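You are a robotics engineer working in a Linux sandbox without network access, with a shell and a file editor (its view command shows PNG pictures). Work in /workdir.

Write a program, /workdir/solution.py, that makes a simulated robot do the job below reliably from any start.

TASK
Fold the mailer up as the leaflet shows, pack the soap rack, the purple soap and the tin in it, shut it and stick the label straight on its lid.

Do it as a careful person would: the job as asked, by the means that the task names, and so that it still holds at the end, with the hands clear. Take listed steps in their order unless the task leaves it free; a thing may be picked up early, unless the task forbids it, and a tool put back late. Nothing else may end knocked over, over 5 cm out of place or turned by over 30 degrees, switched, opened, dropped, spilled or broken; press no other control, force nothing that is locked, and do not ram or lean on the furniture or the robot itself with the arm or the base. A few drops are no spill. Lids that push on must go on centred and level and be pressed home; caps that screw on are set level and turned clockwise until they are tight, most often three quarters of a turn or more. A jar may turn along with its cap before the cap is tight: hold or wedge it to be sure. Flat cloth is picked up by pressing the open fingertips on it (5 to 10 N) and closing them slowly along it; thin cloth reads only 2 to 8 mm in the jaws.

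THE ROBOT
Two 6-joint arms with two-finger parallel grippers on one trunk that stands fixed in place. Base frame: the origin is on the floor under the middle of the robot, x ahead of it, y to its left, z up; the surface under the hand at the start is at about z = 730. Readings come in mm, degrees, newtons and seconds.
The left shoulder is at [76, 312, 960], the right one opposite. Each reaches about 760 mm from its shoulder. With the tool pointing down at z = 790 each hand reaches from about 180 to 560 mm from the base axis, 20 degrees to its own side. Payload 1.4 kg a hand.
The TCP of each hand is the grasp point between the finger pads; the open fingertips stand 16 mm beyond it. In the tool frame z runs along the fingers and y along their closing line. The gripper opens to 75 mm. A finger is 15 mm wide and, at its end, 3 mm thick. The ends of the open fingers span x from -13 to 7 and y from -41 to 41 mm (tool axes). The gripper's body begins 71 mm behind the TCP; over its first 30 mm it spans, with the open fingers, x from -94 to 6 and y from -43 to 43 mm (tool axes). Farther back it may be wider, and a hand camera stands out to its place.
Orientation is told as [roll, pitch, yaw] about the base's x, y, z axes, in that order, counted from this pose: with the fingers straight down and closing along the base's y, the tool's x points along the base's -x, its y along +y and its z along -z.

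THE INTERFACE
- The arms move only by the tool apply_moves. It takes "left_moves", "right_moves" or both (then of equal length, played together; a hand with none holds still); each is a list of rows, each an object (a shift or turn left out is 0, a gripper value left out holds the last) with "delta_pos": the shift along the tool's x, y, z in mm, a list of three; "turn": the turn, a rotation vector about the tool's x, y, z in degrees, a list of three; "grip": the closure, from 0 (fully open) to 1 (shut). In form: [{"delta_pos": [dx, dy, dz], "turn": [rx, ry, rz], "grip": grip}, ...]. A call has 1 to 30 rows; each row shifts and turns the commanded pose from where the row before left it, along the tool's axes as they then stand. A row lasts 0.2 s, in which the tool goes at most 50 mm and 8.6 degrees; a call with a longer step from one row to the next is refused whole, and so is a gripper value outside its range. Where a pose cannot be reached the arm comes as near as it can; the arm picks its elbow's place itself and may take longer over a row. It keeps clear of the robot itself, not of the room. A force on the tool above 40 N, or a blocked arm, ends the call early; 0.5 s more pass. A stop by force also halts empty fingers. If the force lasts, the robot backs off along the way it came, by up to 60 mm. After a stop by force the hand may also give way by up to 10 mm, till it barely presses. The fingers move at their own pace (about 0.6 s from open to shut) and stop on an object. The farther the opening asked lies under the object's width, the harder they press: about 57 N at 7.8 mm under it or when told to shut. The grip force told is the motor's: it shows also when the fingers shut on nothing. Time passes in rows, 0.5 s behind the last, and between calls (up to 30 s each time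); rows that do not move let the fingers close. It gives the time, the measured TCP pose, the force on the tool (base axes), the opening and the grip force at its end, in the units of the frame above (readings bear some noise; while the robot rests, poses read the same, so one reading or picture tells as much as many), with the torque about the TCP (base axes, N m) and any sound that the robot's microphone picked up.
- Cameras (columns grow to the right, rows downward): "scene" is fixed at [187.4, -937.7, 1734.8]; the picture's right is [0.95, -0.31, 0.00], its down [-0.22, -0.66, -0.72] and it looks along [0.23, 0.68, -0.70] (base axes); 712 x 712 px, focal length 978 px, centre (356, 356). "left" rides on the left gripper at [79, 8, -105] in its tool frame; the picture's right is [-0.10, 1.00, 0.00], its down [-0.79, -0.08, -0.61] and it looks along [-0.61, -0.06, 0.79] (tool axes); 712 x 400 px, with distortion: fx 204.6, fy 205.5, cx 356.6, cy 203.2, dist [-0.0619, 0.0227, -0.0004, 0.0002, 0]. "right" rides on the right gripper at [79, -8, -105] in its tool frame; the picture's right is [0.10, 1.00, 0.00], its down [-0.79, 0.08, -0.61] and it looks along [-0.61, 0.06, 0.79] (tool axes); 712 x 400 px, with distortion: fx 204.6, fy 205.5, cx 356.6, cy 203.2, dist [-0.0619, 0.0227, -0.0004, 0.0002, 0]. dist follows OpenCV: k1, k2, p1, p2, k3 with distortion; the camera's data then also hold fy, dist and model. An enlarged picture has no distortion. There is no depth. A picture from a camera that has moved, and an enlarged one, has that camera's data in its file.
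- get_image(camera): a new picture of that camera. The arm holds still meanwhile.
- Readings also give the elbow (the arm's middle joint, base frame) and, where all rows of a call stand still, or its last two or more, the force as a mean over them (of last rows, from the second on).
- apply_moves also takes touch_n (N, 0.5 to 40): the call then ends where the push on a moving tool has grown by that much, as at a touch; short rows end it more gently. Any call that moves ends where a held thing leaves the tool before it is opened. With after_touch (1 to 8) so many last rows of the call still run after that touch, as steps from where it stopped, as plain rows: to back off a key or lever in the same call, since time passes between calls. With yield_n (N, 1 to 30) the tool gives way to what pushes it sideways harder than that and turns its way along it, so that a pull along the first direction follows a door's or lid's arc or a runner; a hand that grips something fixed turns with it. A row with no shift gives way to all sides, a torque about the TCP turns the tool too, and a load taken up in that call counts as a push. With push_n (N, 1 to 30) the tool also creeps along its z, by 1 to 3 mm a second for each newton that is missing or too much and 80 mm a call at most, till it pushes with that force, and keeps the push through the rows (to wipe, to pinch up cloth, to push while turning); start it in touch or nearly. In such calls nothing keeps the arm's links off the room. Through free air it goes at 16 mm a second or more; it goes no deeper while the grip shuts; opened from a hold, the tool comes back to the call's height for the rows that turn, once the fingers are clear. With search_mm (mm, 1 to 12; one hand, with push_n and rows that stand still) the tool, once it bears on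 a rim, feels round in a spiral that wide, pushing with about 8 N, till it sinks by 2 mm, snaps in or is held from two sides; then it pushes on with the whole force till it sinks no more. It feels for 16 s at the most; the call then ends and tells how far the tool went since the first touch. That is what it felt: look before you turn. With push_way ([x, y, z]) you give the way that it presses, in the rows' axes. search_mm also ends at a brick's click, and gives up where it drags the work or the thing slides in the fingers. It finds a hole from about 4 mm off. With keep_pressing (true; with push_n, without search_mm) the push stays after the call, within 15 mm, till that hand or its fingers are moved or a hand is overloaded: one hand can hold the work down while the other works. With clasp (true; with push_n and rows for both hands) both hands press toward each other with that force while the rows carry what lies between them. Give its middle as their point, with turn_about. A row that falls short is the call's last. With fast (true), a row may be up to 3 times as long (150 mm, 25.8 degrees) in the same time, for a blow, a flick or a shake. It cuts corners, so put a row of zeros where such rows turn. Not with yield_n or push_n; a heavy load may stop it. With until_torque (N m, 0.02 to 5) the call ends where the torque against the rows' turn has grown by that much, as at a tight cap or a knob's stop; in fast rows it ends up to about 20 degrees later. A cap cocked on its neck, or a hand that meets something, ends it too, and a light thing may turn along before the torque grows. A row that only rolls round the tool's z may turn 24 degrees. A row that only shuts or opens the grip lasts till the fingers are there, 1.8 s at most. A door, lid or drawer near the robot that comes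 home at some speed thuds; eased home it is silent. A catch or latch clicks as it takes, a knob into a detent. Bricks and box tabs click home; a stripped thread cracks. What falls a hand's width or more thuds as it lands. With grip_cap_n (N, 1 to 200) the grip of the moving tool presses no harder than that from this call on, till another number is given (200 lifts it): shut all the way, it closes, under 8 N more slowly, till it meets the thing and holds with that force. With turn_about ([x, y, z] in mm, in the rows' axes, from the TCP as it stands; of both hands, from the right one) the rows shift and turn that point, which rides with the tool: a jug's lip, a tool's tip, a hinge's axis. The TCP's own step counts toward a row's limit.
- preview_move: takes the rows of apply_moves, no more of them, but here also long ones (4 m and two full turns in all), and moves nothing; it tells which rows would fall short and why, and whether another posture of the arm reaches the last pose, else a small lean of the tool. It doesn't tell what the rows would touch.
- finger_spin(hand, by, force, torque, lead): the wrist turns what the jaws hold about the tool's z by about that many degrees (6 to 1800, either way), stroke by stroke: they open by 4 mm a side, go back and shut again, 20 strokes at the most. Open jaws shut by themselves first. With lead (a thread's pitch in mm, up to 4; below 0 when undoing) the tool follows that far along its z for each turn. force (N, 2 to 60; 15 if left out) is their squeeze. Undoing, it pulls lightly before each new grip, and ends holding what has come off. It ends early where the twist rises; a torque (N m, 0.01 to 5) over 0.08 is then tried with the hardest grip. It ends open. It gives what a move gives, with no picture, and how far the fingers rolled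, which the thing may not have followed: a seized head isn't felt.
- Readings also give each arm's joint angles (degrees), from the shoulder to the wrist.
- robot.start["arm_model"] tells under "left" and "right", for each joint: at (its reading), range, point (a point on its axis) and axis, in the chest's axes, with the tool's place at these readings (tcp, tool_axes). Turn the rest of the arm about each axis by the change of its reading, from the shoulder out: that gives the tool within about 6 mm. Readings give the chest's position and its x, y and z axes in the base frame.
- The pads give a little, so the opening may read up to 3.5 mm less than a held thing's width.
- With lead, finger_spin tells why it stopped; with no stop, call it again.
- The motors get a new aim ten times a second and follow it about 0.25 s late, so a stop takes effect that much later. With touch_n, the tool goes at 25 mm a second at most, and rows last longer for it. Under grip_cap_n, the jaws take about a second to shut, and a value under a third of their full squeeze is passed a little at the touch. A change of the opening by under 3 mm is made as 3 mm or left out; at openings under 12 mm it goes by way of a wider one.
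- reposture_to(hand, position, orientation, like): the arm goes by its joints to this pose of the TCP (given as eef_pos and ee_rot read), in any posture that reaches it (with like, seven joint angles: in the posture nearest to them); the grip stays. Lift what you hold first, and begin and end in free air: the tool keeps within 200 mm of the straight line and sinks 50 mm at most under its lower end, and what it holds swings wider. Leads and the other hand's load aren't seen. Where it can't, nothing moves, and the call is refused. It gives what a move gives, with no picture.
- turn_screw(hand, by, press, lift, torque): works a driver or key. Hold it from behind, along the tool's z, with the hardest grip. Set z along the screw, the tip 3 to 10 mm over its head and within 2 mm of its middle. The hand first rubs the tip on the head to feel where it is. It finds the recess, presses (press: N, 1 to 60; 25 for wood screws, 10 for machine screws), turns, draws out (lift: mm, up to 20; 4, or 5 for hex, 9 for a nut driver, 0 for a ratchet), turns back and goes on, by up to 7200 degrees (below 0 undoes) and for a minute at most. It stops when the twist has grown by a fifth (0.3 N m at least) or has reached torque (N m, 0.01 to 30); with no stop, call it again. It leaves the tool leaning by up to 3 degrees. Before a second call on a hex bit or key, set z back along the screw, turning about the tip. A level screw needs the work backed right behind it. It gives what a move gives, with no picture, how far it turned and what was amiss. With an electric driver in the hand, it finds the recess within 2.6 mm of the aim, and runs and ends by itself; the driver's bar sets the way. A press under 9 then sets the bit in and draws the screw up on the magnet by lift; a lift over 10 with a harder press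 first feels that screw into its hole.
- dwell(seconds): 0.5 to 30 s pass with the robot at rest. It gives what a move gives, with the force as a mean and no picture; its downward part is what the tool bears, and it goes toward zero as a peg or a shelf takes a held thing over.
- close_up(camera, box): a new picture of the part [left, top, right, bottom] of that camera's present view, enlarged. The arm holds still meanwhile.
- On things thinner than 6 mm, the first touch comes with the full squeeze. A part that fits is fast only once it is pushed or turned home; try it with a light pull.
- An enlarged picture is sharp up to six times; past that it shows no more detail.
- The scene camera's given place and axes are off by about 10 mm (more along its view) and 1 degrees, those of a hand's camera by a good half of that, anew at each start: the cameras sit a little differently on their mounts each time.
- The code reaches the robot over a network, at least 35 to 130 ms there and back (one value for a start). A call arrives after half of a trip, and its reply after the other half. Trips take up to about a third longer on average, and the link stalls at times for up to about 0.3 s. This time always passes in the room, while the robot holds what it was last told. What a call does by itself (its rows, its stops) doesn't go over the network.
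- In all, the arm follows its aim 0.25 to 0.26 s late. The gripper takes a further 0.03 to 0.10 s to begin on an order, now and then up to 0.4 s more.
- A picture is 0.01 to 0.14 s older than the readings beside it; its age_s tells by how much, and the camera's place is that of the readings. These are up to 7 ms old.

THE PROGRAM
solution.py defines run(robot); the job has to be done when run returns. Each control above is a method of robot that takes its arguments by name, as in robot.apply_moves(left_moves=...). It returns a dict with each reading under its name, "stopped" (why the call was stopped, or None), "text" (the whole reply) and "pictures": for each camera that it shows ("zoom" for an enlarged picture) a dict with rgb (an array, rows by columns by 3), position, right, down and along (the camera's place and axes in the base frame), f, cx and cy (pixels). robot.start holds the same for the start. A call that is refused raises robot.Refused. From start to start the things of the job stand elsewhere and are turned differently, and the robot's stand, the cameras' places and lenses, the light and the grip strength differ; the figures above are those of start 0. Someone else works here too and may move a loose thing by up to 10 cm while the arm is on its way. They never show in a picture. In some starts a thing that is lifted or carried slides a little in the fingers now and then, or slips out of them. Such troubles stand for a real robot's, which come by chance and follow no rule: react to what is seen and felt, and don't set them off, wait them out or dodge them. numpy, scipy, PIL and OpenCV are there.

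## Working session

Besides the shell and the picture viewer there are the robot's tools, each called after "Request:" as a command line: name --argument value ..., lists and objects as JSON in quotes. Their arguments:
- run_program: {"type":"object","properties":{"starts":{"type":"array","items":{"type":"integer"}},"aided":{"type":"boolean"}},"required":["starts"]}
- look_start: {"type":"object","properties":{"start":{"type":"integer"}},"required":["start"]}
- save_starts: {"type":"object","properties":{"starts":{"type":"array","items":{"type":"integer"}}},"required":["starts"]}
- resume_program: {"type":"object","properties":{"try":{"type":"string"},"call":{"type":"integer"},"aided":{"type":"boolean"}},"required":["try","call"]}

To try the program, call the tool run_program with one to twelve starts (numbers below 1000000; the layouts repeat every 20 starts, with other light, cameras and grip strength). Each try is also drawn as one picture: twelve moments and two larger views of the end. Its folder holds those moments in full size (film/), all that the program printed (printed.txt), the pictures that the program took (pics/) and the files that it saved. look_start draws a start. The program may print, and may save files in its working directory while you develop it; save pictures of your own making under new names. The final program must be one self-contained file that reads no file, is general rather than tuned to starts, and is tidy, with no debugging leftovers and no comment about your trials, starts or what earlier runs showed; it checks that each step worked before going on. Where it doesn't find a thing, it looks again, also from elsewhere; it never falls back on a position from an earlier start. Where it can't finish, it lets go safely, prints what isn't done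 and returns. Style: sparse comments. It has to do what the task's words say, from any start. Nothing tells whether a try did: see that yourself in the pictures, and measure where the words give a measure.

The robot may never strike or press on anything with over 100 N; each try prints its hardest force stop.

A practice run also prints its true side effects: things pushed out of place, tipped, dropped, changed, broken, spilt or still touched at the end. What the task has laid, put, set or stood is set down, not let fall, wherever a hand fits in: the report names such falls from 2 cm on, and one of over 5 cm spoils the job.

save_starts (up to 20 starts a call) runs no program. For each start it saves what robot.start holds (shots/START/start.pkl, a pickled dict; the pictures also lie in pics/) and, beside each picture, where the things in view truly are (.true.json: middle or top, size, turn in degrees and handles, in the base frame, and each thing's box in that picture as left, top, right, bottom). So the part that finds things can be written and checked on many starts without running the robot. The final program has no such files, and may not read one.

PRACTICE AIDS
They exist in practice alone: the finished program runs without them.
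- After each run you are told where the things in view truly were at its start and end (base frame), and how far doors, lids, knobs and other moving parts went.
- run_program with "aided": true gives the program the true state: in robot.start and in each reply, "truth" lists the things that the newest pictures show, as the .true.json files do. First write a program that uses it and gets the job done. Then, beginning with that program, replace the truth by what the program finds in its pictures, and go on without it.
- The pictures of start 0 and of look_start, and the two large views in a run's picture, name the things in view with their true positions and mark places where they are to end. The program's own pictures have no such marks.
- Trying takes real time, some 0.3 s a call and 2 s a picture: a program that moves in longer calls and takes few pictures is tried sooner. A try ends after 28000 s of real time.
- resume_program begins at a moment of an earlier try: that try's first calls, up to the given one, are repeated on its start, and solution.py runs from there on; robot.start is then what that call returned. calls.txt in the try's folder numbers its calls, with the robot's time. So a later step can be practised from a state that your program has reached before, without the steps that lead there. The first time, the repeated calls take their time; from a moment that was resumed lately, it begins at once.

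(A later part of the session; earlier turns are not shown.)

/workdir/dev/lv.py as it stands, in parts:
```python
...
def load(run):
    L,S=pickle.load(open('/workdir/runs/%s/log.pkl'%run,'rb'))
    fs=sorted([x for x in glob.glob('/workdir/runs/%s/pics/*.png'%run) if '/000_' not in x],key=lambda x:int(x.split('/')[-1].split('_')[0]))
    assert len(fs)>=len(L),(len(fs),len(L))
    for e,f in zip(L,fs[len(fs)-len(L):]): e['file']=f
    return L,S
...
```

Request:
run_program --starts '[0,3,7,12]' --aided true

```text
start 0: the program ran to its end; ended at 850 s after 526 calls; force stops 0; side effects: none; picture: runs/076_start0/film.png
truly, at the start (base frame, mm): mailer middle [410.0, -74.0, 731.0], turned -117.0 degrees; soap rack middle [543.0, 239.0, 750.0], turned -101.0 degrees; mailer inside top [414.0, -75.0, 733.0], turned -117.0 degrees; purple soap middle [374.0, 263.0, 750.0], turned -94.0 degrees; tin middle [459.0, 251.0, 750.0], turned -108.0 degrees; label middle [437.0, -395.0, 806.0], turned -87.0 degrees; mailer right front ear middle [295.0, -128.0, 731.0], turned to -0.0 degrees (shut 90.0, open 0.0); mailer right outer wall middle [357.0, -179.0, 731.0], turned to -0.0 degrees (shut 90.0, open 0.0); mailer right wall top middle [340.0, -213.0, 731.0], turned to -0.0 degrees (shut 90.0, open 0.0); mailer right inner wall middle [324.0, -246.0, 731.0], turned to -0.0 degrees (shut 90.0, open 0.0); mailer front wall middle [339.0, -38.0, 731.0], turned to -0.0 degrees (shut 90.0, open 0.0); mailer right back ear middle [436.0, -198.0, 731.0], turned to 0.0 degrees (shut 90.0, open 0.0); mailer back wall middle [482.0, -110.0, 731.0], turned to -0.0 degrees (shut 90.0, open 0.0); mailer left front ear middle [385.0, 51.0, 731.0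], turned to -0.0 degrees (shut 90.0, open 0.0); mailer right lid wing middle [507.0, -231.0, 731.0], turned to 0.0 degrees (shut 90.0, open 0.0); mailer left outer wall middle [463.0, 32.0, 731.0], turned to -0.0 degrees (shut 90.0, open 0.0)
truly, at the end (base frame, mm): mailer middle [374.0, 46.0, 731.0], turned -108.0 degrees; soap rack middle [380.0, 49.0, 741.0], turned -18.0 degrees; mailer inside top [378.0, 45.0, 733.0], turned -108.0 degrees; purple soap middle [380.0, 45.0, 757.0], turned -19.0 degrees; tin middle [381.0, 44.0, 774.0], turned -129.0 degrees; label middle [370.0, 25.0, 811.0], turned -108.0 degrees; label feeder middle [474.0, -393.0, 767.0], turned -87.0 degrees; mailer left wall top middle [399.0, 122.0, 800.0], turned to 91.8 degrees (shut 90.0, open 0.0); order board middle [459.0, 251.0, 736.0], turned -98.0 degrees; mailer left front ear middle [374.0, 131.0, 765.0], turned to 89.4 degrees (shut 90.0, open 0.0); mailer left lid wing middle [394.0, 115.0, 784.0], turned to 90.2 degrees (shut 90.0, open 0.0); mailer left outer wall middle [400.0, 126.0, 766.0], turned to 89.6 degrees (shut 90.0, open 0.0); mailer left inner wall middle [398.0, 119.0, 767.0], turned to 87.6 degrees (shut 90.0, open 0.0); mailer tuck flap middle [334.0, 60.0, 786.0], turned to 100.1 degrees (shut 90.0, open 0.0); mailer lid middle [375.0, 46.0, 809.0], turned to 77.9 degrees (shut 90.0, open 0.0); mailer right wall top middle [349.0, -30.0, 800.0], turned to 93.0 degrees (shut 90.0, open 0.0)
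truly, parts that move: mailer right front ear turns from 90 (shut) to 0 (open) degrees: -0 at the start, -8.1 to 141 on the way, 89.4 at the end; mailer right outer wall turns from 90 (shut) to 0 (open) degrees: -0 at the start, -2 to 90.3 on the way, 89.6 at the end; mailer right wall top turns from 90 (shut) to 0 (open) degrees: -0 at the start, -0 to 99.3 on the way, 93 at the end; mailer right inner wall turns from 90 (shut) to 0 (open) degrees: -0 at the start, -0 to 109.7 on the way, 86.4 at the end; mailer front wall turns from 90 (shut) to 0 (open) degrees: -0 at the start, -5.1 to 139.8 on the way, 89.2 at the end; mailer right back ear turns from 90 (shut) to 0 (open) degrees: 0 at the start, -2.2 to 151.4 on the way, 89.4 at the end; mailer back wall turns from 90 (shut) to 0 (open) degrees: -0 at the start, -1.7 to 136.4 on the way, 91.1 at the end; mailer left front ear turns from 90 (shut) to 0 (open) degrees: -0 at the start, -1.2 to 139.5 on the way, 89.4 at the end

  swept right back ear 150 85.6
  [242] q0.72 d-4,-7,-0.9 RBE87/?
14 [242] 399s the right back ear: 405,49,3 t0 RFE79 L-26
  [258] STOP stopped in row 5 (right hand): the held thing left the tool; the comma
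  [261] heard: click
15 [264] 434s the right wall: 404,45,1 t0 RT81 RI99
  [271] q0.73 d-3,-7,-0.5 BW88/89
16 [271] 447s velling the right wall: 404,45,1 t0 RT93 RI86
  [278] q0.76 d-3,-6,-1.5
17 [278] 456s turning the mailer: 388,50,-19 t0 RI86 L-26
  [295] q0.71 d-3,-6,-1.2 L-35/? TF84/?
18 [295] 487s the tuck flap: 391,51,-18 t0 RT93 RI86
  swept right wing 154 90.9
  [314] q0.76 d-3,-6,-1.3 L-36/? RW92/?
19 [314] 516s the right wing: 391,51,-18 t0 RT93 RI86
20 [321] 531s changing hands again: 411,113,-15 t13 RT93 RI86
  [323] STOP stopped in row 6 (left hand): the held thing left the tool; the comman
  [329] q0.73 d-5,-5,-0.5
21 [329] 546s urning the mailer back: 366,-9,10 t4 RT93 RI86
  swept left wing 160 90.4
  [345] q0.75 d-5,-5,-1.1 L-41/? LW89/?
22 [345] 573s the left wing: 364,-11,10 t3 RT93 RI86
  [351] q0.78 d-6,-5,-0.9 RW96/91
23 [351] 582s tting the mailer ready: 399,43,-14 t0 RT93 RI86
24 [355] 592s letting the mailer go: 399,46,-15 t0 L-36 TF85
  found [537.5 230.2 751.9  77.8] ([543.0, 239.0, 750.0], -11.0)
  [380] q0.89 d-5,-6,-1.2 L-39/-36
25 [380] 627s packing the soap rack: 403,45,-15 t0 L-36 TF83
  found [372.3 256.1 742.9 -95.2] ([374.0, 263.0, 750.0], -4.0)
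  [403] q0.88 d-5,-6,-1.1 L-40/-36
26 [403] 662s acking the purple soap: 403,45,-15 t0 L-36 TF83
  found [455.2 242.6 743.   -0. ] ([459.0, 251.0, 750.0], -18.0)
  [428] q0.88 d-5,-6,-1.1 L-41/-37
27 [428] 692s packing the tin: 403,45,-15 t0 L-37 TF81
  [452] q0.74 d-6,-6,-1.1 L40/58 TF110/111
28 [452] 739s tucking the flap in: 383,49,-15 t0 L58 TF111
  [465] q0.83 d-5,-4,-0.9 L88/91
29 [465] 763s pressing the lid home: 386,48,-15 t0
  found [ 420.4 -404.9  805.2    1.9] ([437.0, -395.0, 806.0], 3.0)
30 [478] 784s taking the label: 386,48,-15 t0
  in hand [  8. -17. 113.] y1 t42 true [  8. -18. 113.] y0 t42
  [501] right hand out of reach,  ached as far as the arm can: row 1 (row 1: the arm would meet the other arm; short by 30.0 mm and 6.0 degrees)
31 [502] 816s sticking the label on: 
  [511] anchor right
  found None ([370.0, 25.0, 811.0], -18.0)
  !! Unfinished the label cannot be found
30 [518] 838s taking the label: 374,46,-18 t0 L78 TF100
Stopped because the label cannot be found. Not done: taking the label, sticking the label on, checking the lid, clearing the hands

start 3: the program ran to its end; ended at 437 s after 272 calls; force stops 0; side effects: none; picture: runs/076_start3/film.png
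truly, at the start (base frame, mm): mailer middle [409.0, -107.0, 731.0], turned -120.0 degrees; soap rack middle [528.0, 260.0, 750.0], turned -92.0 degrees; mailer inside top [412.0, -109.0, 733.0], turned -120.0 degrees; purple soap middle [358.0, 258.0, 750.0], turned -85.0 degrees; tin middle [443.0, 259.0, 750.0], turned -99.0 degrees; label middle [436.0, -388.0, 806.0], turned -94.0 degrees; mailer right front ear middle [291.0, -155.0, 731.0], turned to -0.0 degrees (shut 90.0, open 0.0); mailer front wall middle [339.0, -68.0, 731.0], turned to -0.0 degrees (shut 90.0, open 0.0); mailer right outer wall middle [350.0, -210.0, 731.0], turned to -0.0 degrees (shut 90.0, open 0.0); mailer right wall top middle [331.0, -243.0, 731.0], turned to -0.0 degrees (shut 90.0, open 0.0); mailer right inner wall middle [313.0, -275.0, 731.0], turned to -0.0 degrees (shut 90.0, open 0.0); mailer right back ear middle [427.0, -233.0, 731.0], turned to 0.0 degrees (shut 90.0, open 0.0); mailer back wall middle [478.0, -147.0, 731.0], turned to -0.0 degrees (shut 90.0, open 0.0); mailer left front ear middle [390.0, 18.0, 731.0], turned to -0.0 degrees (shut 90.0, open 0.0); mailer left outer wall middle [467.0, -5.0, 731.0], turned to -0.0 degrees (shut 90.0, open 0.0); mailer left back ear middle [526.0, -60.0, 731.0], turned to 0.0 degrees (shut 90.0, open 0.0)
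truly, at the end (base frame, mm): mailer middle [384.0, 82.0, 731.0], turned -98.0 degrees; soap rack middle [528.0, 260.0, 750.0], turned -92.0 degrees; mailer inside top [388.0, 81.0, 733.0], turned -98.0 degrees; purple soap middle [358.0, 258.0, 750.0], turned -85.0 degrees; tin middle [443.0, 259.0, 750.0], turned -99.0 degrees; label middle [436.0, -388.0, 806.0], turned -94.0 degrees; mailer left wall top middle [396.0, 161.0, 801.0], turned to 88.4 degrees (shut 90.0, open 0.0); mailer left lid wing middle [464.0, 168.0, 839.0], turned to -1.8 degrees (shut 90.0, open 0.0); label feeder middle [472.0, -391.0, 767.0], turned -94.0 degrees; mailer left front ear middle [371.0, 164.0, 764.0], turned to 89.4 degrees (shut 90.0, open 0.0); mailer left outer wall middle [396.0, 164.0, 766.0], turned to 89.6 degrees (shut 90.0, open 0.0); order board middle [443.0, 259.0, 736.0], turned -89.0 degrees; mailer left inner wall middle [395.0, 157.0, 767.0], turned to 91.0 degrees (shut 90.0, open 0.0); mailer left back ear middle [422.0, 157.0, 765.0], turned to 89.4 degrees (shut 90.0, open 0.0); mailer front wall middle [340.0, 88.0, 766.0], turned to 90.1 degrees (shut 90.0, open 0.0); mailer tuck flap middle [481.0, 68.0, 908.0], turned to -0.0 degrees (shut 90.0, open 0.0)
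truly, parts that move: mailer right front ear turns from 90 (shut) to 0 (open) degrees: -0 at the start, -8.2 to 142.3 on the way, 85.6 at the end; mailer front wall turns from 90 (shut) to 0 (open) degrees: -0 at the start, -6.6 to 139.7 on the way, 90.1 at the end; mailer right outer wall turns from 90 (shut) to 0 (open) degrees: -0 at the start, -1.8 to 90.3 on the way, 49.7 at the end; mailer right wall top turns from 90 (shut) to 0 (open) degrees: -0 at the start, -0 to 99.3 on the way, 52.7 at the end; mailer right inner wall turns from 90 (shut) to 0 (open) degrees: -0 at the start, -0 to 111.1 on the way, 62.7 at the end; mailer right back ear turns from 90 (shut) to 0 (open) degrees: 0 at the start, -1.2 to 148.8 on the way, 84.4 at the end; mailer back wall turns from 90 (shut) to 0 (open) degrees: -0 at the start, -1.8 to 121.8 on the way, 88.7 at the end; mailer left front ear turns from 90 (shut) to 0 (open) degrees: -0 at the start, -1.2 to 131 on the way, 89.4 at the end
  [37] q0.96 d-10,-9,-0.9
0 [37] 78s finding the blank: 409,-107,-30 t0
  [38] q0.97 d-10,-9,-0.9
  [47] q0.86 d-11,-8,-1.1
1 [47] 94s  the blank to the edge: 308,-82,-1 t0
2 [56] 111s picking the blank up: 302,-81,1 t13 LW25 L4
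3 [63] 128s aking it in both hands: 440,-55,31 t29
  [102] q0.63 d-7,-10,-1.8 BW72/70 L-23/-23
4 [102] 182s he front and back wall: 409,-59,2 t3 BW70 L-23
  swept left front ear 148 73.8
  [120] q0.63 d-9,-4,-2.7 BW73/70 LFE85/74
5 [120] 206s the left front ear: 409,-60,3 t3 BW70 LFE74 L-23
  swept left back ear 152 78.3
  [140] q0.70 d-8,-4,-1.8 BW67/60 RW-6/0 LBE89/78
6 [140] 231s the left back ear: 409,-60,2 t2 BW60 LFE74 LBE78
  [156] STOP stopped in row 5 (left hand): the held thing left the tool; the comman
  [159] heard: click
7 [162] 267s the left wall: 411,-60,3 t2 LT81 LI98
  [169] q0.74 d-9,-8,-1.7 BW63/61
8 [169] 280s evelling the left wall: 411,-60,3 t0 BW61
  [176] q0.75 d-10,-8,-1.8
9 [176] 288s e lid to the left hand: 389,-73,16 t1 BW61
  [178] anchor left
  [188] q0.75 d-8,-9,-1.4 BW90/90 L-23/-26
10 [188] 312s locking the back wall: 389,-73,15 t0 L-26
11 [194] 325s changing hands: 390,-74,15 t0 L-26
  [201] q0.78 d-7,-10,-1.1
12 [201] 337s moving the mailer left: 400,52,2 t0 L-26
  swept right front ear 148 79.1
  [221] q0.78 d-7,-9,-1.1 RFE80/79
13 [221] 362s the right front ear: 403,55,4 t0 RFE79 L-26
  swept right back ear 148 84.4
  [242] q0.81 d-8,-9,-1.5 RBE114/?
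14 [242] 388s the right back ear: 403,55,4 t0 RFE79 L-25
  [258] STOP stopped in row 5 (right hand): the held thing left the tool; the comma
  !! Unfinished the tab of the right wall has not clicked home
15 [264] 422s the right wall: 400,48,2 t1 RFE86 RT53 RI63 RBE85
Stopped because the tab of the right wall has not clicked home. Not done: the right wall, levelling the right wall, turning the mailer, the tuck flap, the right wing, changing hands again, turning the mailer back, the left wing, setting the mailer ready, letting the mailer go, packing the soap rack, packing the purple soap, packing the tin, tucking the flap in, pressing the lid home, taking the label, sticking the label on, checking the lid, clearing the hands

start 7: the program ran to its end; ended at 286 s after 178 calls; force stops 0; side effects: none; picture: runs/076_start7/film.png
truly, at the start (base frame, mm): mailer middle [374.0, -87.0, 731.0], turned -58.0 degrees; soap rack middle [539.0, 243.0, 750.0], turned -97.0 degrees; mailer inside top [378.0, -85.0, 733.0], turned -58.0 degrees; purple soap middle [369.0, 256.0, 750.0], turned -90.0 degrees; tin middle [454.0, 250.0, 750.0], turned -104.0 degrees; label middle [451.0, -395.0, 806.0], turned -88.0 degrees; order board middle [454.0, 250.0, 736.0], turned -94.0 degrees; mailer left inner wall middle [273.0, 77.0, 731.0], turned to -0.0 degrees (shut 90.0, open 0.0); mailer front wall middle [306.0, -128.0, 731.0], turned to -0.0 degrees (shut 90.0, open 0.0); mailer left back ear middle [389.0, 39.0, 731.0], turned to 0.0 degrees (shut 90.0, open 0.0); mailer left lid wing middle [457.0, 78.0, 731.0], turned to 0.0 degrees (shut 90.0, open 0.0); mailer left wall top middle [293.0, 46.0, 731.0], turned to -0.0 degrees (shut 90.0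, open 0.0); mailer left front ear middle [255.0, -43.0, 731.0], turned to -0.0 degrees (shut 90.0, open 0.0); mailer left outer wall middle [312.0, 14.0, 731.0], turned to -0.0 degrees (shut 90.0, open 0.0); mailer right front ear middle [360.0, -213.0, 731.0], turned to -0.0 degrees (shut 90.0, open 0.0); mailer right outer wall middle [436.0, -187.0, 731.0], turned to -0.0 degrees (shut 90.0, open 0.0)
truly, at the end (base frame, mm): mailer middle [397.0, -77.0, 732.0], turned -90.0 degrees; soap rack middle [539.0, 243.0, 750.0], turned -97.0 degrees; mailer inside top [401.0, -77.0, 733.0], turned -90.0 degrees; purple soap middle [369.0, 256.0, 750.0], turned -90.0 degrees; tin middle [454.0, 250.0, 750.0], turned -104.0 degrees; label middle [451.0, -395.0, 806.0], turned -88.0 degrees; mailer right front ear middle [346.0, -177.0, 764.0], turned to -0.9 degrees (shut 90.0, open 0.0); mailer right inner wall middle [398.0, -269.0, 733.0], turned to 1.1 degrees (shut 90.0, open 0.0); mailer right wall top middle [398.0, -233.0, 732.0], turned to 1.0 degrees (shut 90.0, open 0.0); mailer right lid wing middle [490.0, -173.0, 831.0], turned to -1.4 degrees (shut 90.0, open 0.0); mailer right outer wall middle [398.0, -195.0, 731.0], turned to -0.0 degrees (shut 90.0, open 0.0); label feeder middle [488.0, -394.0, 767.0], turned -88.0 degrees; order board middle [454.0, 250.0, 736.0], turned -94.0 degrees; mailer right back ear middle [453.0, -176.0, 763.0], turned to -0.9 degrees (shut 90.0, open 0.0); mailer left inner wall middle [396.0, 112.0, 750.0], turned to -0.8 degrees (shut 90.0, open 0.0); mailer front wall middle [345.0, -77.0, 765.0], turned to 78.7 degrees (shut 90.0, open 0.0)
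truly, parts that move: mailer left inner wall turns from 90 (shut) to 0 (open) degrees: -0 at the start, -0.8 to 13.8 on the way, -0.8 at the end; mailer front wall turns from 90 (shut) to 0 (open) degrees: -0 at the start, -6.7 to 140 on the way, 78.7 at the end; mailer left back ear turns from 90 (shut) to 0 (open) degrees: 0 at the start, -4.3 to 16.3 on the way, 4.1 at the end; mailer left lid wing turns from 90 (shut) to 0 (open) degrees: 0 at the start, -35.6 to 25.6 on the way, -13.4 at the end; mailer left wall top turns from 90 (shut) to 0 (open) degrees: -0 at the start, -0 to 54.9 on the way, 28 at the end; mailer left front ear turns from 90 (shut) to 0 (open) degrees: -0 at the start, -1.1 to 133.9 on the way, 59.6 at the end; mailer left outer wall turns from 90 (shut) to 0 (open) degrees: -0 at the start, -1.8 to 3.8 on the way, -0 at the end; mailer right front ear turns from 90 (shut) to 0 (open) degrees: -0 at the start, -9.4 to 0.5 on the way, -0.9 at the end
  [26] anchor right
  [38] q0.91 d+3,+1,-0.2
0 [38] 76s finding the blank: 374,-87,32 t0
  [40] q0.94 d+3,+2,-0.3
  [49] q0.91 d-2,+0,-0.1
1 [49] 94s  the blank to the edge: 305,-76,1 t0
2 [59] 112s picking the blank up: 298,-74,3 t14 LW26 L5
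3 [66] 129s aking it in both hands: 430,-69,32 t28
  [105] q0.80 d+1,+4,-0.2 BW71/70 L-22/-20
4 [105] 183s he front and back wall: 400,-76,0 t0 BW70 L-20
  swept left front ear 150 74.6
  [124] q0.81 d+1,+3,-0.4 LFE77/75
5 [124] 208s the left front ear: 400,-76,0 t0 LFE75 BW70 L-20
  swept left back ear 210 3.4
  [149] q0.77 d+2,+3,-0.8 BW77/77 LBE81/?
6 [149] 238s the left back ear: 399,-80,0 t0 LFE74 BW77 L-19
  !! Unfinished the tab of the left wall has not clicked home
7 [170] 270s the left wall: 402,-75,1 t0 LBE4 LW-13 LFE60 BW73 L-19
Stopped because the tab of the left wall has not clicked home. Not done: the left wall, levelling the left wall, turning the lid to the left hand, locking the back wall, changing hands, moving the mailer left, the right front ear, the right back ear, the right wall, levelling the right wall, turning the mailer, the tuck flap, the right wing, changing hands again, turning the mailer back, the left wing, setting the mailer ready, letting the mailer go, packing the soap rack, packing the purple soap, packing the tin, tucking the flap in, pressing the lid home, taking the label, sticking the label on, checking the lid, clearing the hands

start 12: the program ran to its end; ended at 283 s after 169 calls; force stops 0; side effects: none; picture: runs/076_start12/film.png
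truly, at the start (base frame, mm): mailer middle [468.0, -43.0, 731.0], turned -87.0 degrees; soap rack middle [541.0, 250.0, 750.0], turned -94.0 degrees; mailer inside top [472.0, -43.0, 733.0], turned -87.0 degrees; purple soap middle [371.0, 252.0, 750.0], turned -87.0 degrees; tin middle [456.0, 251.0, 750.0], turned -101.0 degrees; label middle [453.0, -390.0, 806.0], turned -90.0 degrees; mailer right front ear middle [395.0, -147.0, 731.0], turned to -0.0 degrees (shut 90.0, open 0.0); mailer front wall middle [388.0, -47.0, 731.0], turned to -0.0 degrees (shut 90.0, open 0.0); mailer left inner wall middle [457.0, 150.0, 731.0], turned to 0.0 degrees (shut 90.0, open 0.0); mailer left wall top middle [459.0, 113.0, 731.0], turned to 0.0 degrees (shut 90.0, open 0.0); order board middle [456.0, 251.0, 736.0], turned -91.0 degrees; mailer left front ear middle [384.0, 52.0, 731.0], turned to -0.0 degrees (shut 90.0, open 0.0); mailer left outer wall middle [461.0, 75.0, 731.0], turned to -0.0 degrees (shut 90.0, open 0.0); mailer right outer wall middle [475.0, -161.0, 731.0], turned to -0.0 degrees (shut 90.0, open 0.0); mailer right wall top middle [477.0, -198.0, 731.0], turned to -0.0 degrees (shut 90.0, open 0.0); mailer right inner wall middle [479.0, -235.0, 731.0], turned to -0.0 degrees (shut 90.0, open 0.0)
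truly, at the end (base frame, mm): mailer middle [376.0, -74.0, 768.0], turned -105.0 degrees; soap rack middle [541.0, 250.0, 750.0], turned -94.0 degrees; mailer inside top [380.0, -75.0, 766.0], turned -105.0 degrees; purple soap middle [371.0, 252.0, 750.0], turned -87.0 degrees; tin middle [456.0, 251.0, 750.0], turned -101.0 degrees; label middle [453.0, -390.0, 806.0], turned -90.0 degrees; mailer right front ear middle [341.0, -167.0, 833.0], turned to 1.2 degrees (shut 90.0, open 0.0); mailer right inner wall middle [327.0, -260.0, 770.0], turned to 1.0 degrees (shut 90.0, open 0.0); mailer right wall top middle [335.0, -224.0, 769.0], turned to 0.9 degrees (shut 90.0, open 0.0); mailer right outer wall middle [345.0, -188.0, 769.0], turned to -0.1 degrees (shut 90.0, open 0.0); mailer right back ear middle [407.0, -186.0, 739.0], turned to -1.2 degrees (shut 90.0, open 0.0); label feeder middle [490.0, -390.0, 767.0], turned -90.0 degrees; mailer front wall middle [367.0, -71.0, 834.0], turned to 67.4 degrees (shut 90.0, open 0.0); order board middle [456.0, 251.0, 736.0], turned -91.0 degrees; mailer right lid wing middle [483.0, -203.0, 744.0], turned to 0.0 degrees (shut 90.0, open 0.0); mailer back wall middle [435.0, -90.0, 740.0], turned to 67.1 degrees (shut 90.0, open 0.0)
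truly, parts that move: mailer right front ear turns from 90 (shut) to 0 (open) degrees: -0 at the start, -9.5 to 1.2 on the way, 1.2 at the end; mailer front wall turns from 90 (shut) to 0 (open) degrees: -0 at the start, -7.5 to 140.1 on the way, 67.4 at the end; mailer left inner wall turns from 90 (shut) to 0 (open) degrees: 0 at the start, -37.3 to 13.3 on the way, -13.9 at the end; mailer left wall top turns from 90 (shut) to 0 (open) degrees: 0 at the start, 0 to 164.9 on the way, 89.7 at the end; mailer left front ear turns from 90 (shut) to 0 (open) degrees: -0 at the start, -1.1 to 131.2 on the way, 76.2 at the end; mailer left outer wall turns from 90 (shut) to 0 (open) degrees: -0 at the start, -1.7 to 48.3 on the way, 19.5 at the end; mailer right outer wall turns from 90 (shut) to 0 (open) degrees: -0 at the start, -1.7 to 3.1 on the way, -0.1 at the end; mailer right wall top turns from 90 (shut) to 0 (open) degrees: -0 at the start, -0 to 3.1 on the way, 0.9 at the end
  [3] anchor left
  [38] q0.97 d+5,-2,-0.4
0 [38] 78s finding the blank: 468,-43,3 t0
  [40] q0.98 d+5,-2,-0.4
  [50] q0.86 d+2,-4,-0.5
1 [50] 96s  the blank to the edge: 308,-70,-2 t0
2 [57] 113s picking the blank up: 303,-69,0 t14 LW24
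3 [64] 129s aking it in both hands: 425,-62,31 t29
  [103] q0.71 d+5,-3,-2.3 BW69/69 L-22/-21
4 [103] 184s he front and back wall: 397,-65,1 t2 BW69 L-21
  swept left front ear 150 72.8
  [122] q0.83 d+5,-1,-1.7 LFE77/73
5 [122] 209s the left front ear: 398,-66,1 t0 LFE73 BW69 L-21
  swept left back ear 152 77.7
  [139] q0.78 d+4,-1,-1.3 BW61/59 LBE80/78
6 [139] 233s the left back ear: 398,-66,1 t0 LFE73 BW59 LBE78
  [159] STOP stopped in row 2 (left hand): the held thing left the tool; the comman
  !! Unfinished the tab of the left wall has not clicked home
7 [161] 269s the left wall: 406,-72,-2 t0 LI-12 LT106 LFE78 LO30 LBE69
Stopped because the tab of the left wall has not clicked home. Not done: the left wall, levelling the left wall, turning the lid to the left hand, locking the back wall, changing hands, moving the mailer left, the right front ear, the right back ear, the right wall, levelling the right wall, turning the mailer, the tuck flap, the right wing, changing hands again, turning the mailer back, the left wing, setting the mailer ready, letting the mailer go, packing the soap rack, packing the purple soap, packing the tin, tucking the flap in, pressing the lid home, taking the label, sticking the label on, checking the lid, clearing the hands
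```

```bash
cd /workdir
head -c 3000 runs/076_start0/printed.txt; ls runs/076_start0 runs/076_start0/film | head -40; cat dev/lv.py
```

```text
  [37] q0.96 d-7,-6,-0.8
0 [37] 78s finding the blank: 410,-74,-27 t0
  [38] q0.96 d-7,-6,-0.8
  [48] q0.84 d-7,-6,-1.4
1 [48] 96s  the blank to the edge: 308,-75,0 t0
2 [58] 115s picking the blank up: 300,-74,2 t14 LW25
3 [65] 131s aking it in both hands: 437,-62,33 t30
  [104] q0.70 d-7,-7,-1.6 BW69/69 L-25/-23
4 [104] 187s he front and back wall: 406,-65,1 t1 BW69 L-23
  swept left front ear 149 77.7
  [122] q0.79 d-6,-7,-1.6 LFE80/78
5 [122] 211s the left front ear: 406,-65,2 t0 BW69 LFE78 L-23
  swept left back ear 150 82.0
  [141] q0.76 d-6,-6,-1.3 BW65/63 LBE87/82
6 [141] 237s the left back ear: 405,-65,2 t0 BW63 LFE78 LBE82
  [157] STOP stopped in row 5 (left hand): the held thing left the tool; the comman
  [160] heard: click
7 [163] 274s the left wall: 409,-65,1 t2 LT83 LI96
  [170] q0.73 d-7,-7,-0.9 BW64/63
8 [170] 287s evelling the left wall: 409,-65,1 t0 BW63 LT94 LI85
  [177] q0.74 d-7,-7,-1.6
9 [177] 295s e lid to the left hand: 383,-74,16 t0 BW63 LT94 LI85
  [188] q0.77 d-6,-7,-0.8 BW89/90 L-24/-26
10 [188] 320s locking the back wall: 384,-74,15 t0 L-26
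11 [196] 335s changing hands: 384,-74,16 t0 L-26
  [203] q0.72 d-2,-7,-0.9
12 [203] 347s moving the mailer left: 403,48,2 t0 L-26
  swept right front ear 151 79.1
  [221] q0.73 d-4,-8,-1.0 RFE83/79
13 [221] 372s the right front ear: 405,49,3 t0 RFE79 L-26
  swept right back ear 150 85.6
  [242] q0.72 d-4,-7,-0.9 RBE87/?
14 [242] 399s the right back ear: 405,49,3 t0 RFE79 L-26
  [258] STOP stopped in row 5 (right hand): the held thing left the tool; the comma
  [261] heard: click
15 [264] 434s the right wall: 404,45,1 t0 RT81 RI99
  [271] q0.73 d-3,-7,-0.5 BW88/89
16 [271] 447s velling the right wall: 404,45,1 t0 RT93 RI86
  [278] q0.76 d-3,-6,-1.5
17 [278] 456s turning the mailer: 388,50,-19 t0 RI86 L-26
  [295] q0.71 d-3,-6,-1.2 L-35/? TF84/?
18 [295] 487s the tuck flap: 391,51,-18 t0 RT93 RI86
  swept right wing 154 90.9
  [314] q0.76 d-3,-6,-1.3 L-36/? RW92/?
19 [314] 516s the right wing: 391,51,-18 t0 RT93 RI86
20 [321] 531s changing hands again: 411,113,-15 t13 RT93 RI86
  [323] STOP stopped in row 6 (left hand): the held thing left the tool; the comman
  [329] q0.73 d-5,-5,-0.5
21 [329] 546s urning the mailer back: 366,-9,10 t4 RT93 RI86
  swept left wing 160 90.4
  [345] q0.75 d-5,-5,-1.1 L-41/? LW89/?
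22 [345] 573s the left wing: 364,-11,10 t3 RT93 RI86
  [351] q0.78 d-6,-5,-0.9 RW96/91
23 [351] 582s tting the mailer ready: 399,43,-14 t0 RT93 RI86
24 [355] 592s letting the mailer go: 399,46,-15 t0 L-36 TF85
  found [537.5 230.2 751.9  77.8] ([543.0, 239.0, 750.0], -11.0)
  [380] q0.89 d-5,-6,-1.2 L-39/-36
25 [380] 627s packing the soap rack: 403,45,-15 t0 L-36 TF83
  found [372.3 256.1 742.9 -95.2] ([374.0, 263.0, 750.0], -4.0)
  [403] q0.88 d-5,-6,-1.1 L-40/-36
26 [403] 662s acking the purple soap: 403,45,-15 t0 L-36 TF83
  found [455.2 242.6 743.   -0. ] ([459.0, 251.0, 750.0], -18.0)
  [428] q0.88 d-5,-6,-1.1 L-41/-37
27 [428] 692s packing the tin: 403,45,-15 t0 L-37 TF8runs/076_start0:
calls.txt
film
film.png
log.pkl
pics
printed.txt
solution.py

runs/076_start0/film:
00_0s.png
01_37s.png
02_70s.png
03_112s.png
04_161s.png
05_201s.png
06_283s.png
07_358s.png
08_493s.png
09_678s.png
10_751s.png
11_850s.png
"""python3 dev/lv.py RUN n1 n2 ... : draw logged fits"""
exec(open('/workdir/dev/v1.py').read().split("if __name__")[0]); exec(open('/workdir/src/c_job.py').read())
import glob
def load(run):
    L,S=pickle.load(open('/workdir/runs/%s/log.pkl'%run,'rb'))
    fs=sorted([x for x in glob.glob('/workdir/runs/%s/pics/*.png'%run) if '/000_' not in x],key=lambda x:int(x.split('/')[-1].split('_')[0]))
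    assert len(fs)>=len(L),(len(fs),len(L))
    for e,f in zip(L,fs[len(fs)-len(L):]): e['file']=f
    return L,S
def getview(run,e):
    f=[e['file']]
    v=View.__new__(View); v.__dict__.update(e['view']); v.rgb=cv2.imread(f[0])[...,::-1]; v.log=np.log(cv2.GaussianBlur(v.rgb.astype('f4'),(0,0),.8)+8); return v
if __name__=='__main__':
    L,S=load(sys.argv[1]); ims=[]; import os; os.path.exists('/workdir/v/m.png') and os.remove('/workdir/v/m.png')
    if len(sys.argv)==2: print([(e['n'],e['by']) for e in L]); print(S[max(S)]['job']['edge'],{h:a['errors'] for h,a in S[max(S)]['arms'].items()})
    for n in map(int,sys.argv[2:]):
        e=[e for e in L if e['n']==n][0]; v=getview(sys.argv[1],e); ims.append(draw(v,CARD,e['out'][0] if 'out' in e else e['box'],v.rgb))
    if ims: sheet(ims)
```

View /workdir/runs/076_start12/film.png

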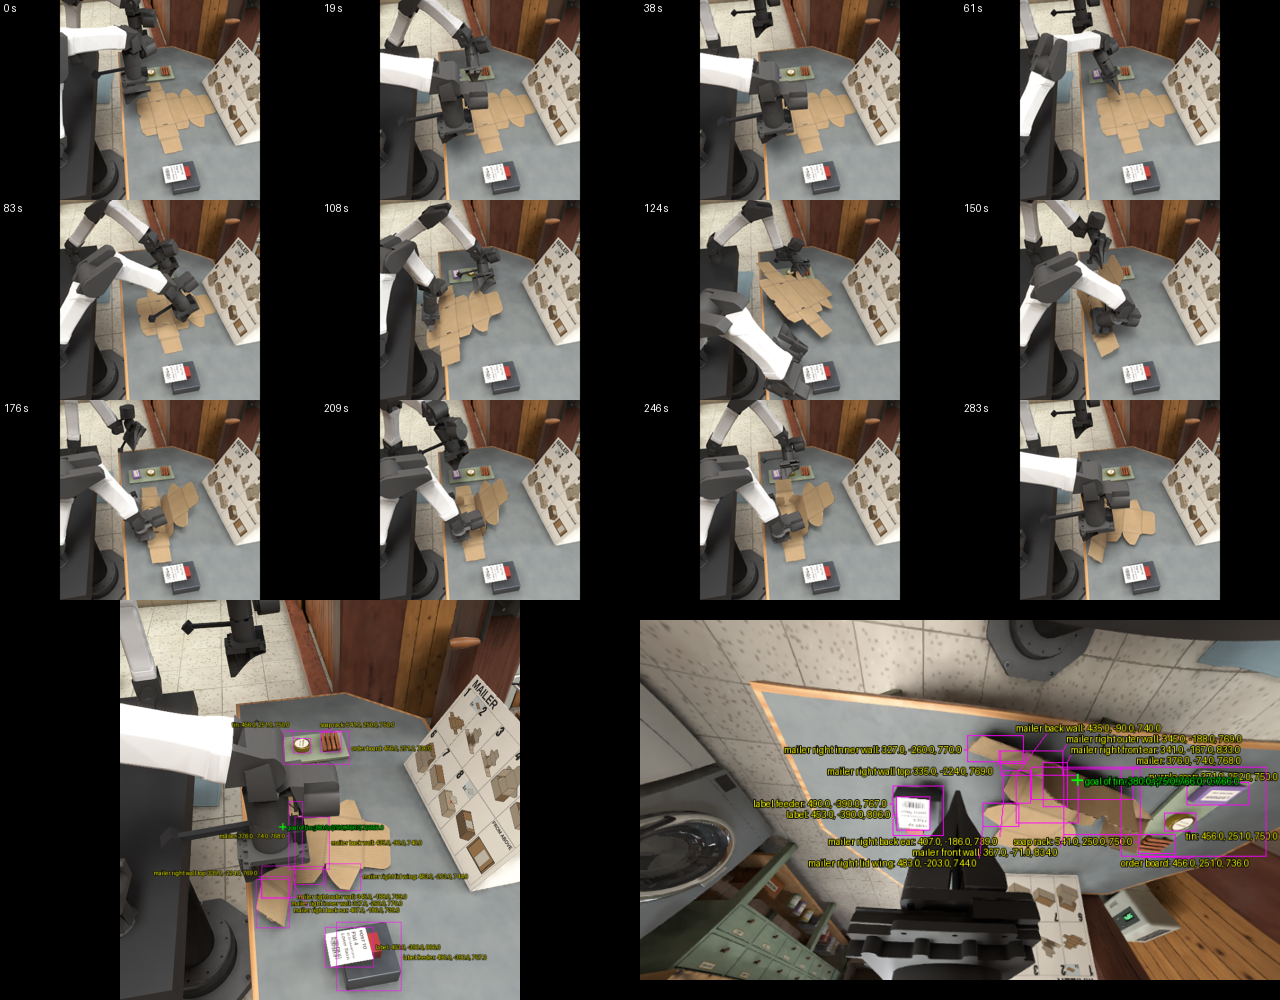

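```bash
cd /workdir && ls runs/076_start12/pics | head -80 | tr '\n' ' '; echo; sed -n 138,170p runs/076_start12/calls.txt | cut -c1-200; for s in 0 3 7 12; do python3 dev/lv.py 076_start$s | tail -3; done
```

```text
000_left.json 000_left.png 000_right.json 000_right.png 000_scene.json 000_scene.png 005_left.json 005_left.png 008_left.json 008_left.png 010_left.json 010_left.png 013_left.json 013_left.png 016_left.json 016_left.png 018_left.json 018_left.png 021_left.json 021_left.png 023_left.json 023_left.png 027_right.json 027_right.png 030_right.json 030_right.png 032_right.json 032_right.png 035_right.json 035_right.png 037_right.json 037_right.png 040_right.json 040_right.png 042_right.json 042_right.png 045_right.json 045_right.png 049_zoom.json 049_zoom.png 051_zoom.json 051_zoom.png 054_right.json 054_right.png 063_zoom.json 063_zoom.png 076_right.json 076_right.png 126_zoom.json 126_zoom.png 148_zoom.json 148_zoom.png 167_zoom.json 167_zoom.png 
138 232.7 s apply_moves
139 232.8 s close_up
140 236.3 s apply_moves
141 238.7 s apply_moves
142 240.9 s apply_moves
143 243.3 s apply_moves
144 244.5 s apply_moves
145 245.7 s apply_moves
146 246.9 s apply_moves
147 248.6 s apply_moves
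148 249.7 s apply_moves
149 250.9 s apply_moves
150 252.1 s apply_moves
151 253.8 s apply_moves
152 254.8 s apply_moves
153 255.6 s apply_moves
154 258.0 s apply_moves
155 259.6 s apply_moves
156 261.4 s apply_moves
157 263.2 s apply_moves
158 264.8 s apply_moves
159 266.0 s apply_moves
160 267.2 s apply_moves
161 268.6 s apply_moves
162 269.9 s apply_moves
163 271.5 s apply_moves
164 272.5 s apply_moves
165 275.7 s apply_moves
166 277.1 s apply_moves
167 278.7 s apply_moves
168 280.1 s apply_moves
169 283.4 s apply_moves
[(3, 'calibrate'), (5, 'calibrate'), (7, 'calibrate'), (9, 'calibrate'), (11, 'calibrate'), (13, 'calibrate'), (15, 'calibrate'), (17, 'calibrate'), (20, 'calibrate'), (22, 'calibrate'), (24, 'calibrate'), (26, 'calibrate'), (28, 'calibrate'), (30, 'calibrate'), (32, 'calibrate'), (34, 'calibrate'), (37, 'look'), (38, 'look'), (40, 'still_there'), (48, 'look'), (61, 'hand_over'), (104, 'look'), (122, 'look'), (141, 'look'), (170, 'look'), (177, 'look'), (188, 'look'), (203, 'look'), (221, 'look'), (242, 'look'), (271, 'view'), (278, 'view'), (295, 'look'), (314, 'look'), (329, 'look'), (345, 'look'), (351, 'look'), (357, 'find'), (358, 'find'), (363, 'still_there'), (369, 'still_there'), (380, 'look'), (382, 'find'), (383, 'find'), (388, 'still_there'), (394, 'still_there'), (403, 'look'), (405, 'find'), (406, 'find'), (411, 'still_there'), (417, 'still_there'), (428, 'look'), (452, 'look'), (465, 'look'), (468, 'find'), (469, 'find'), (484, 'label_in_hand'), (514, 'find'), (515, 'find'), (517, 'find'), (518, 'find')]
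(np.float64(264.85018381902483), np.float64(-1.0)) {'left': array([ 0.78, -0.97,  0.21, -0.72, -0.91, -1.22, -1.71,  2.95,  4.02,  0.24, -0.48,  0.01]), 'right': array([-1.82, -0.43, -0.14,  2.58, -1.65, -1.13,  7.14,  7.71,  5.11,  0.18,  0.06, -0.21])}
[(3, 'calibrate'), (5, 'calibrate'), (7, 'calibrate'), (9, 'calibrate'), (11, 'calibrate'), (13, 'calibrate'), (15, 'calibrate'), (17, 'calibrate'), (20, 'calibrate'), (22, 'calibrate'), (24, 'calibrate'), (26, 'calibrate'), (28, 'calibrate'), (30, 'calibrate'), (32, 'calibrate'), (34, 'calibrate'), (37, 'look'), (38, 'look'), (40, 'still_there'), (47, 'look'), (59, 'hand_over'), (102, 'look'), (120, 'look'), (140, 'look'), (169, 'look'), (176, 'look'), (188, 'view'), (201, 'look'), (221, 'look'), (242, 'look')]
(np.float64(262.3165086020872), np.float64(-1.5)) {'left': array([ 0.34, -0.85,  0.38, -0.41, -1.81,  2.86, -4.24,  0.24,  8.47,  0.41, -0.06, -0.15]), 'right': array([-0.48, -0.26, -0.02,  3.51,  2.97, -0.77, -4.06, -5.8 , -0.62,  0.25,  0.03,  0.07])}
[(3, 'calibrate'), (5, 'calibrate'), (7, 'calibrate'), (9, 'calibrate'), (11, 'calibrate'), (13, 'calibrate'), (15, 'calibrate'), (17, 'calibrate'), (20, 'calibrate'), (22, 'calibrate'), (24, 'calibrate'), (27, 'calibrate'), (29, 'calibrate'), (31, 'calibrate'), (33, 'calibrate'), (35, 'calibrate'), (38, 'look'), (40, 'look'), (42, 'still_there'), (49, 'look'), (62, 'hand_over'), (105, 'look'), (124, 'look'), (149, 'look')]
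(np.float64(270.6769637910956), np.float64(0.0)) {'left': array([-0.43, -0.52, -0.42,  0.12, -1.32, -1.22,  2.65, -0.86, -6.59,  0.11,  0.74,  0.09]), 'right': array([ 0.62, -0.55, -0.27, -0.02,  1.32, -0.32,  4.27,  1.18,  1.81, -0.44,  0.17, -0.05])}
[(4, 'calibrate'), (6, 'calibrate'), (8, 'calibrate'), (10, 'calibrate'), (12, 'calibrate'), (14, 'calibrate'), (16, 'calibrate'), (18, 'calibrate'), (21, 'calibrate'), (23, 'calibrate'), (25, 'calibrate'), (27, 'calibrate'), (29, 'calibrate'), (31, 'calibrate'), (33, 'calibrate'), (35, 'calibrate'), (38, 'look'), (40, 'look'), (42, 'still_there'), (50, 'look'), (60, 'hand_over'), (103, 'look'), (122, 'look'), (139, 'look')]
(np.float64(275.5940609806161), np.float64(-1.0)) {'left': array([ 1.01, -0.5 , -0.5 , -1.9 ,  0.97, -1.4 , -0.53,  0.09, -5.87,  0.19,  0.03,  0.08]), 'right': array([ 0.13, -0.81, -0.24, -0.09,  2.09, -0.54,  6.54,  1.68,  3.38, -0.24,  0.  , -0.07])}
```

```bash
cd /workdir; cat dev/v1.py | head -60; sed -n 1,40p dev/fake.py
```

```text
import pickle,time,sys
exec(open('/workdir/src/a_core.py').read()); exec(open('/workdir/src/b_vision.py').read())
np.set_printoptions(suppress=True,linewidth=200,precision=2)
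def draw(view,thing,state,rgb,reach=1):
    o=Outline(view,thing,state); im=np.ascontiguousarray(rgb[...,::-1]); s=o.edges(reach)[1]
    for u,k,f in zip(view.pixels(o.points),s,o.free): cv2.circle(im,tuple((u*8).round().astype(int).tolist()),9,((0,255,0) if f else (255,255,0)) if k>.3 else (0,0,255),-1,cv2.LINE_AA,3)
    return im
def sheet(ims,n=2,name='m'):
    ims=[cv2.resize(i,(712,400)) if i.shape[:2]!=(400,712) else i for i in ims]; ims+=[ims[0]*0]*(-len(ims)%n)
    cv2.imwrite('/workdir/v/%s.png'%name,np.vstack([np.hstack(ims[i:i+n]) for i in range(0,len(ims),n)]))
if __name__=='__main__':
  P=np.load('/workdir/dev/poses.npy')
  for s in (1,12,19):
    L=pickle.load(open('/workdir/runs/004_start%d/e2.pkl'%s,'rb'))[1:]; sight=[]; ims=[]
    true=dict(x=P[s,0],y=P[s,1],yaw=np.degrees(P[s,2]),z=TABLE)
    for r in L:
        h=list(r['pictures'])[0]; arm=Arm(h,r['state']); v=View(arm,r['pictures'][h]); t=time.process_time()
        st=search(v,CARD,true,40,8,8); t1=time.process_time()
        st=refine(v,CARD,st,dict(x=60,y=60,z=40,roll=10,pitch=10,yaw=15),(20,14,8,5,3,2,1.5)); f,e=support(v,CARD,st)
        print(h[0],'%.2f/%d'%(f/e,e),end=' ')
        if f/e>.5: sight.append((v,st))
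        ims.append(draw(v,CARD,st,r['pictures'][h]['rgb']))
    print('t',t1-t,time.process_time()-t1); t=time.process_time()
    E,b,rms=calibrate(sight,true); print(E,'\n',{k:round(b[k]-true[k],2) for k in b},rms,time.process_time()-t)
    if s==1: sheet(ims[:6])
"""kinematic dry run: reach, body, table, hands gap and card clearance of each go()"""
import sys,json,types
old={}; exec(open('/workdir/dev/ld.py').read(),old)
for f in ('a_core','b_vision','c_job'): exec(open('/workdir/src/%s.py'%f).read())
np.set_printoptions(suppress=True,linewidth=200,precision=1)
N={'front':'FW','back':'BW','lid':'L','flap':'TF','base':'base'}
N.update({a+' '+b:A+B for a,A in (('left','L'),('right','R')) for b,B in (('front ear','FE'),('back ear','BE'),('outer','OW'),('top','WT'),('inner','IW'),('wing','LW'))})
def truth(s):
    T={}
    for c in ['scene','right','left']:
        for t in json.load(open(f'/workdir/shots/{s}/pics/000_{c}.true.json'))['things']: T[t['name']]=t
    return T
OBST=[]
for k in range(20):
    T=truth(k)
    for nm in ('soap rack','purple soap','tin'): t=T[nm]; OBST.append(('BOARD',np.array(t['centre']),rot(0,0,t['yaw']+90),np.array(t['size'])/2))
    OBST.append(('BOARD',np.array([*T['tin']['centre'][:2],736]),rot(0,0,T['tin']['yaw']+100),np.array([130,60,6])))
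    t=T['label']; M=rot(0,0,t['yaw']+90); OBST+=[('FEED',np.array([*t['centre'][:2],775]),M,np.array([40,32,31])),('FEED',np.array([*t['centre'][:2],755])+M@[35,0,0],M,np.array([55,50,25]))]
class Fake(Job):
    def __init__(s,n,verbose):
        import pickle
        st=pickle.load(open(f'/workdir/shots/{n}/start.pkl','rb')); s.T=truth(n); s.verbose=verbose; s.rows=0; s.calls=0; s.worst={}
        super().__init__(types.SimpleNamespace(start=st)); s.lay=n
        for a in s.arms.values(): s.put(a,a.goal)
    def put(s,a,aim):
        a.goal=aim; a.flexed=a.q=inverse(a.hand,aim)[0]; a.width=aim.jaws
    def go(s,ways,step=25,turn=6,hold=1,by_joints=False,**k):
        P={h:s.arms[h].path(w,step,turn,by_joints) for h,w in ways.items()}; n=max(map(len,P.values())); s.rows+=n+hold+3
        m=b=z=z2=g=999; cl={}; ob={}; F={N[k]:v for k,v in frames(s.box).items()}
        for i in range(n):
            for h,p in P.items():
                a=p[min(i,len(p)-1)]; s.put(s.arms[h],a); c=old['chk'](h,a.p,a.R,a.jaws); m,b,z,z2=min(m,c[0]),min(b,c[1]),min(z,c[2]),min(z2,c[3])
                Pt,rad=old['hand_pts'](h,a.p,a.R,a.jaws)
                low=(Pt[:,2]-rad<835)&(np.abs(Pt[:,1]+70)+rad>230); Pt,rad=Pt[low],rad[low]
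                for nm,c,M,half in OBST if len(Pt) else ():
                    d=(np.linalg.norm(np.maximum(0,np.abs((Pt-c)@M)-half),axis=1)-rad).min()
                    if d<20: ob[nm]=min(ob.get(nm,99),round(d))
                if h!=s.holder and (by_joints or s.verbose>1):
                    for k,v in old['clear'](h,a.p,a.R,a.jaws,F,15).items(): cl[k]=min(cl.get(k,99),v)
            L,R=s.arms['left'],s.arms['right']; g=min(g,old['gap'](L.q,R.q,L.width,R.width)[0])
```

```bash
cd /workdir && ls -l --time-style=full-iso runs/076_start*/printed.txt runs/076_start*/solution.py solution.py | awk '{print $7,$9}'; python3 - <<'E'
import pickle
for k in range(0,20,3):
    s=pickle.load(open(f'/workdir/shots/{k}/start.pkl','rb')); print(k,[ (n,s[n]) for n in s if 'chest' in n], s['arm_model']['left'][0] if isinstance(s['arm_model']['left'],list) else str(s['arm_model']['left'])[:150])
E
python3 dev/lv.py 076_start7 124 149; cp v/m.png v/a.png;  python3 dev/lv.py 076_start12 122 139; python3 -c "
import cv2,numpy as np
cv2.imwrite('/workdir/v/m.png',np.vstack([cv2.imread('/workdir/v/a.png'),cv2.imread('/workdir/v/m.png')]))"
```

```text
11:59:50.184351758 runs/076_start0/printed.txt
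11:21:25.108515382 runs/076_start0/solution.py
11:32:24.892282362 runs/076_start12/printed.txt
11:21:24.923845870 runs/076_start12/solution.py
11:40:45.768303488 runs/076_start3/printed.txt
11:21:25.263219132 runs/076_start3/solution.py
11:31:59.300281283 runs/076_start7/printed.txt
11:21:23.640906452 runs/076_start7/solution.py
11:20:36.216252471 solution.py
0 [('chest position', [-0.0, 0.2, 960.0]), ('chest axes', [[1.0, 0.0, 0.0], [0.0, 1.0, 0.0], [0.0, 0.0, 1.0]])] {'at': [-35.34, 5.24, 0.0, 97.11, 77.79, 90.19, -34.87], 'range': [[-148.0, 173.0], [-88.0, 118.0], [0.0, 0.0], [2.0, 175.0], [-88.0, 88.0], [2.0, 178
3 [('chest position', [0.1, -0.1, 959.9]), ('chest axes', [[1.0, 0.0, 0.0], [0.0, 1.0, 0.0], [0.0, 0.0, 1.0]])] {'at': [26.71, 8.74, 0.0, 85.76, 85.14, 89.32, 26.4], 'range': [[-148.0, 173.0], [-88.0, 118.0], [0.0, 0.0], [2.0, 175.0], [-88.0, 88.0], [2.0, 178.0]
6 [('chest position', [0.0, 0.2, 960.0]), ('chest axes', [[1.0, 0.0, 0.0], [0.0, 1.0, 0.0], [0.0, 0.0, 1.0]])] {'at': [-34.85, 5.32, 0.0, 99.06, 76.19, 90.69, -34.3], 'range': [[-148.0, 173.0], [-88.0, 118.0], [0.0, 0.0], [2.0, 175.0], [-88.0, 88.0], [2.0, 178.
9 [('chest position', [-0.0, -0.0, 960.1]), ('chest axes', [[1.0, 0.0, 0.0], [0.0, 1.0, 0.0], [0.0, 0.0, 1.0]])] {'at': [16.39, 13.98, 0.0, 96.63, 69.08, 90.36, 16.07], 'range': [[-148.0, 173.0], [-88.0, 118.0], [0.0, 0.0], [2.0, 175.0], [-88.0, 88.0], [2.0, 178.
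12 [('chest position', [0.1, 0.0, 960.0]), ('chest axes', [[1.0, 0.0, 0.0], [0.0, 1.0, 0.0], [0.0, 0.0, 1.0]])] {'at': [20.71, 19.7, 0.0, 88.95, 71.01, 90.45, 20.18], 'range': [[-148.0, 173.0], [-88.0, 118.0], [0.0, 0.0], [2.0, 175.0], [-88.0, 88.0], [2.0, 178.0
15 [('chest position', [0.2, 0.0, 960.0]), ('chest axes', [[1.0, 0.0, 0.0], [0.0, 1.0, 0.0], [0.0, 0.0, 1.0]])] {'at': [21.4, 20.98, 0.0, 87.17, 71.54, 89.89, 20.91], 'range': [[-148.0, 173.0], [-88.0, 118.0], [0.0, 0.0], [2.0, 175.0], [-88.0, 88.0], [2.0, 178.0
18 [('chest position', [0.1, 0.0, 960.1]), ('chest axes', [[1.0, 0.0, 0.0], [0.0, 1.0, 0.0], [0.0, 0.0, 1.0]])] {'at': [-35.65, 5.24, 0.0, 95.01, 80.34, 90.62, -35.11], 'range': [[-148.0, 173.0], [-88.0, 118.0], [0.0, 0.0], [2.0, 175.0], [-88.0, 88.0], [2.0, 178
```

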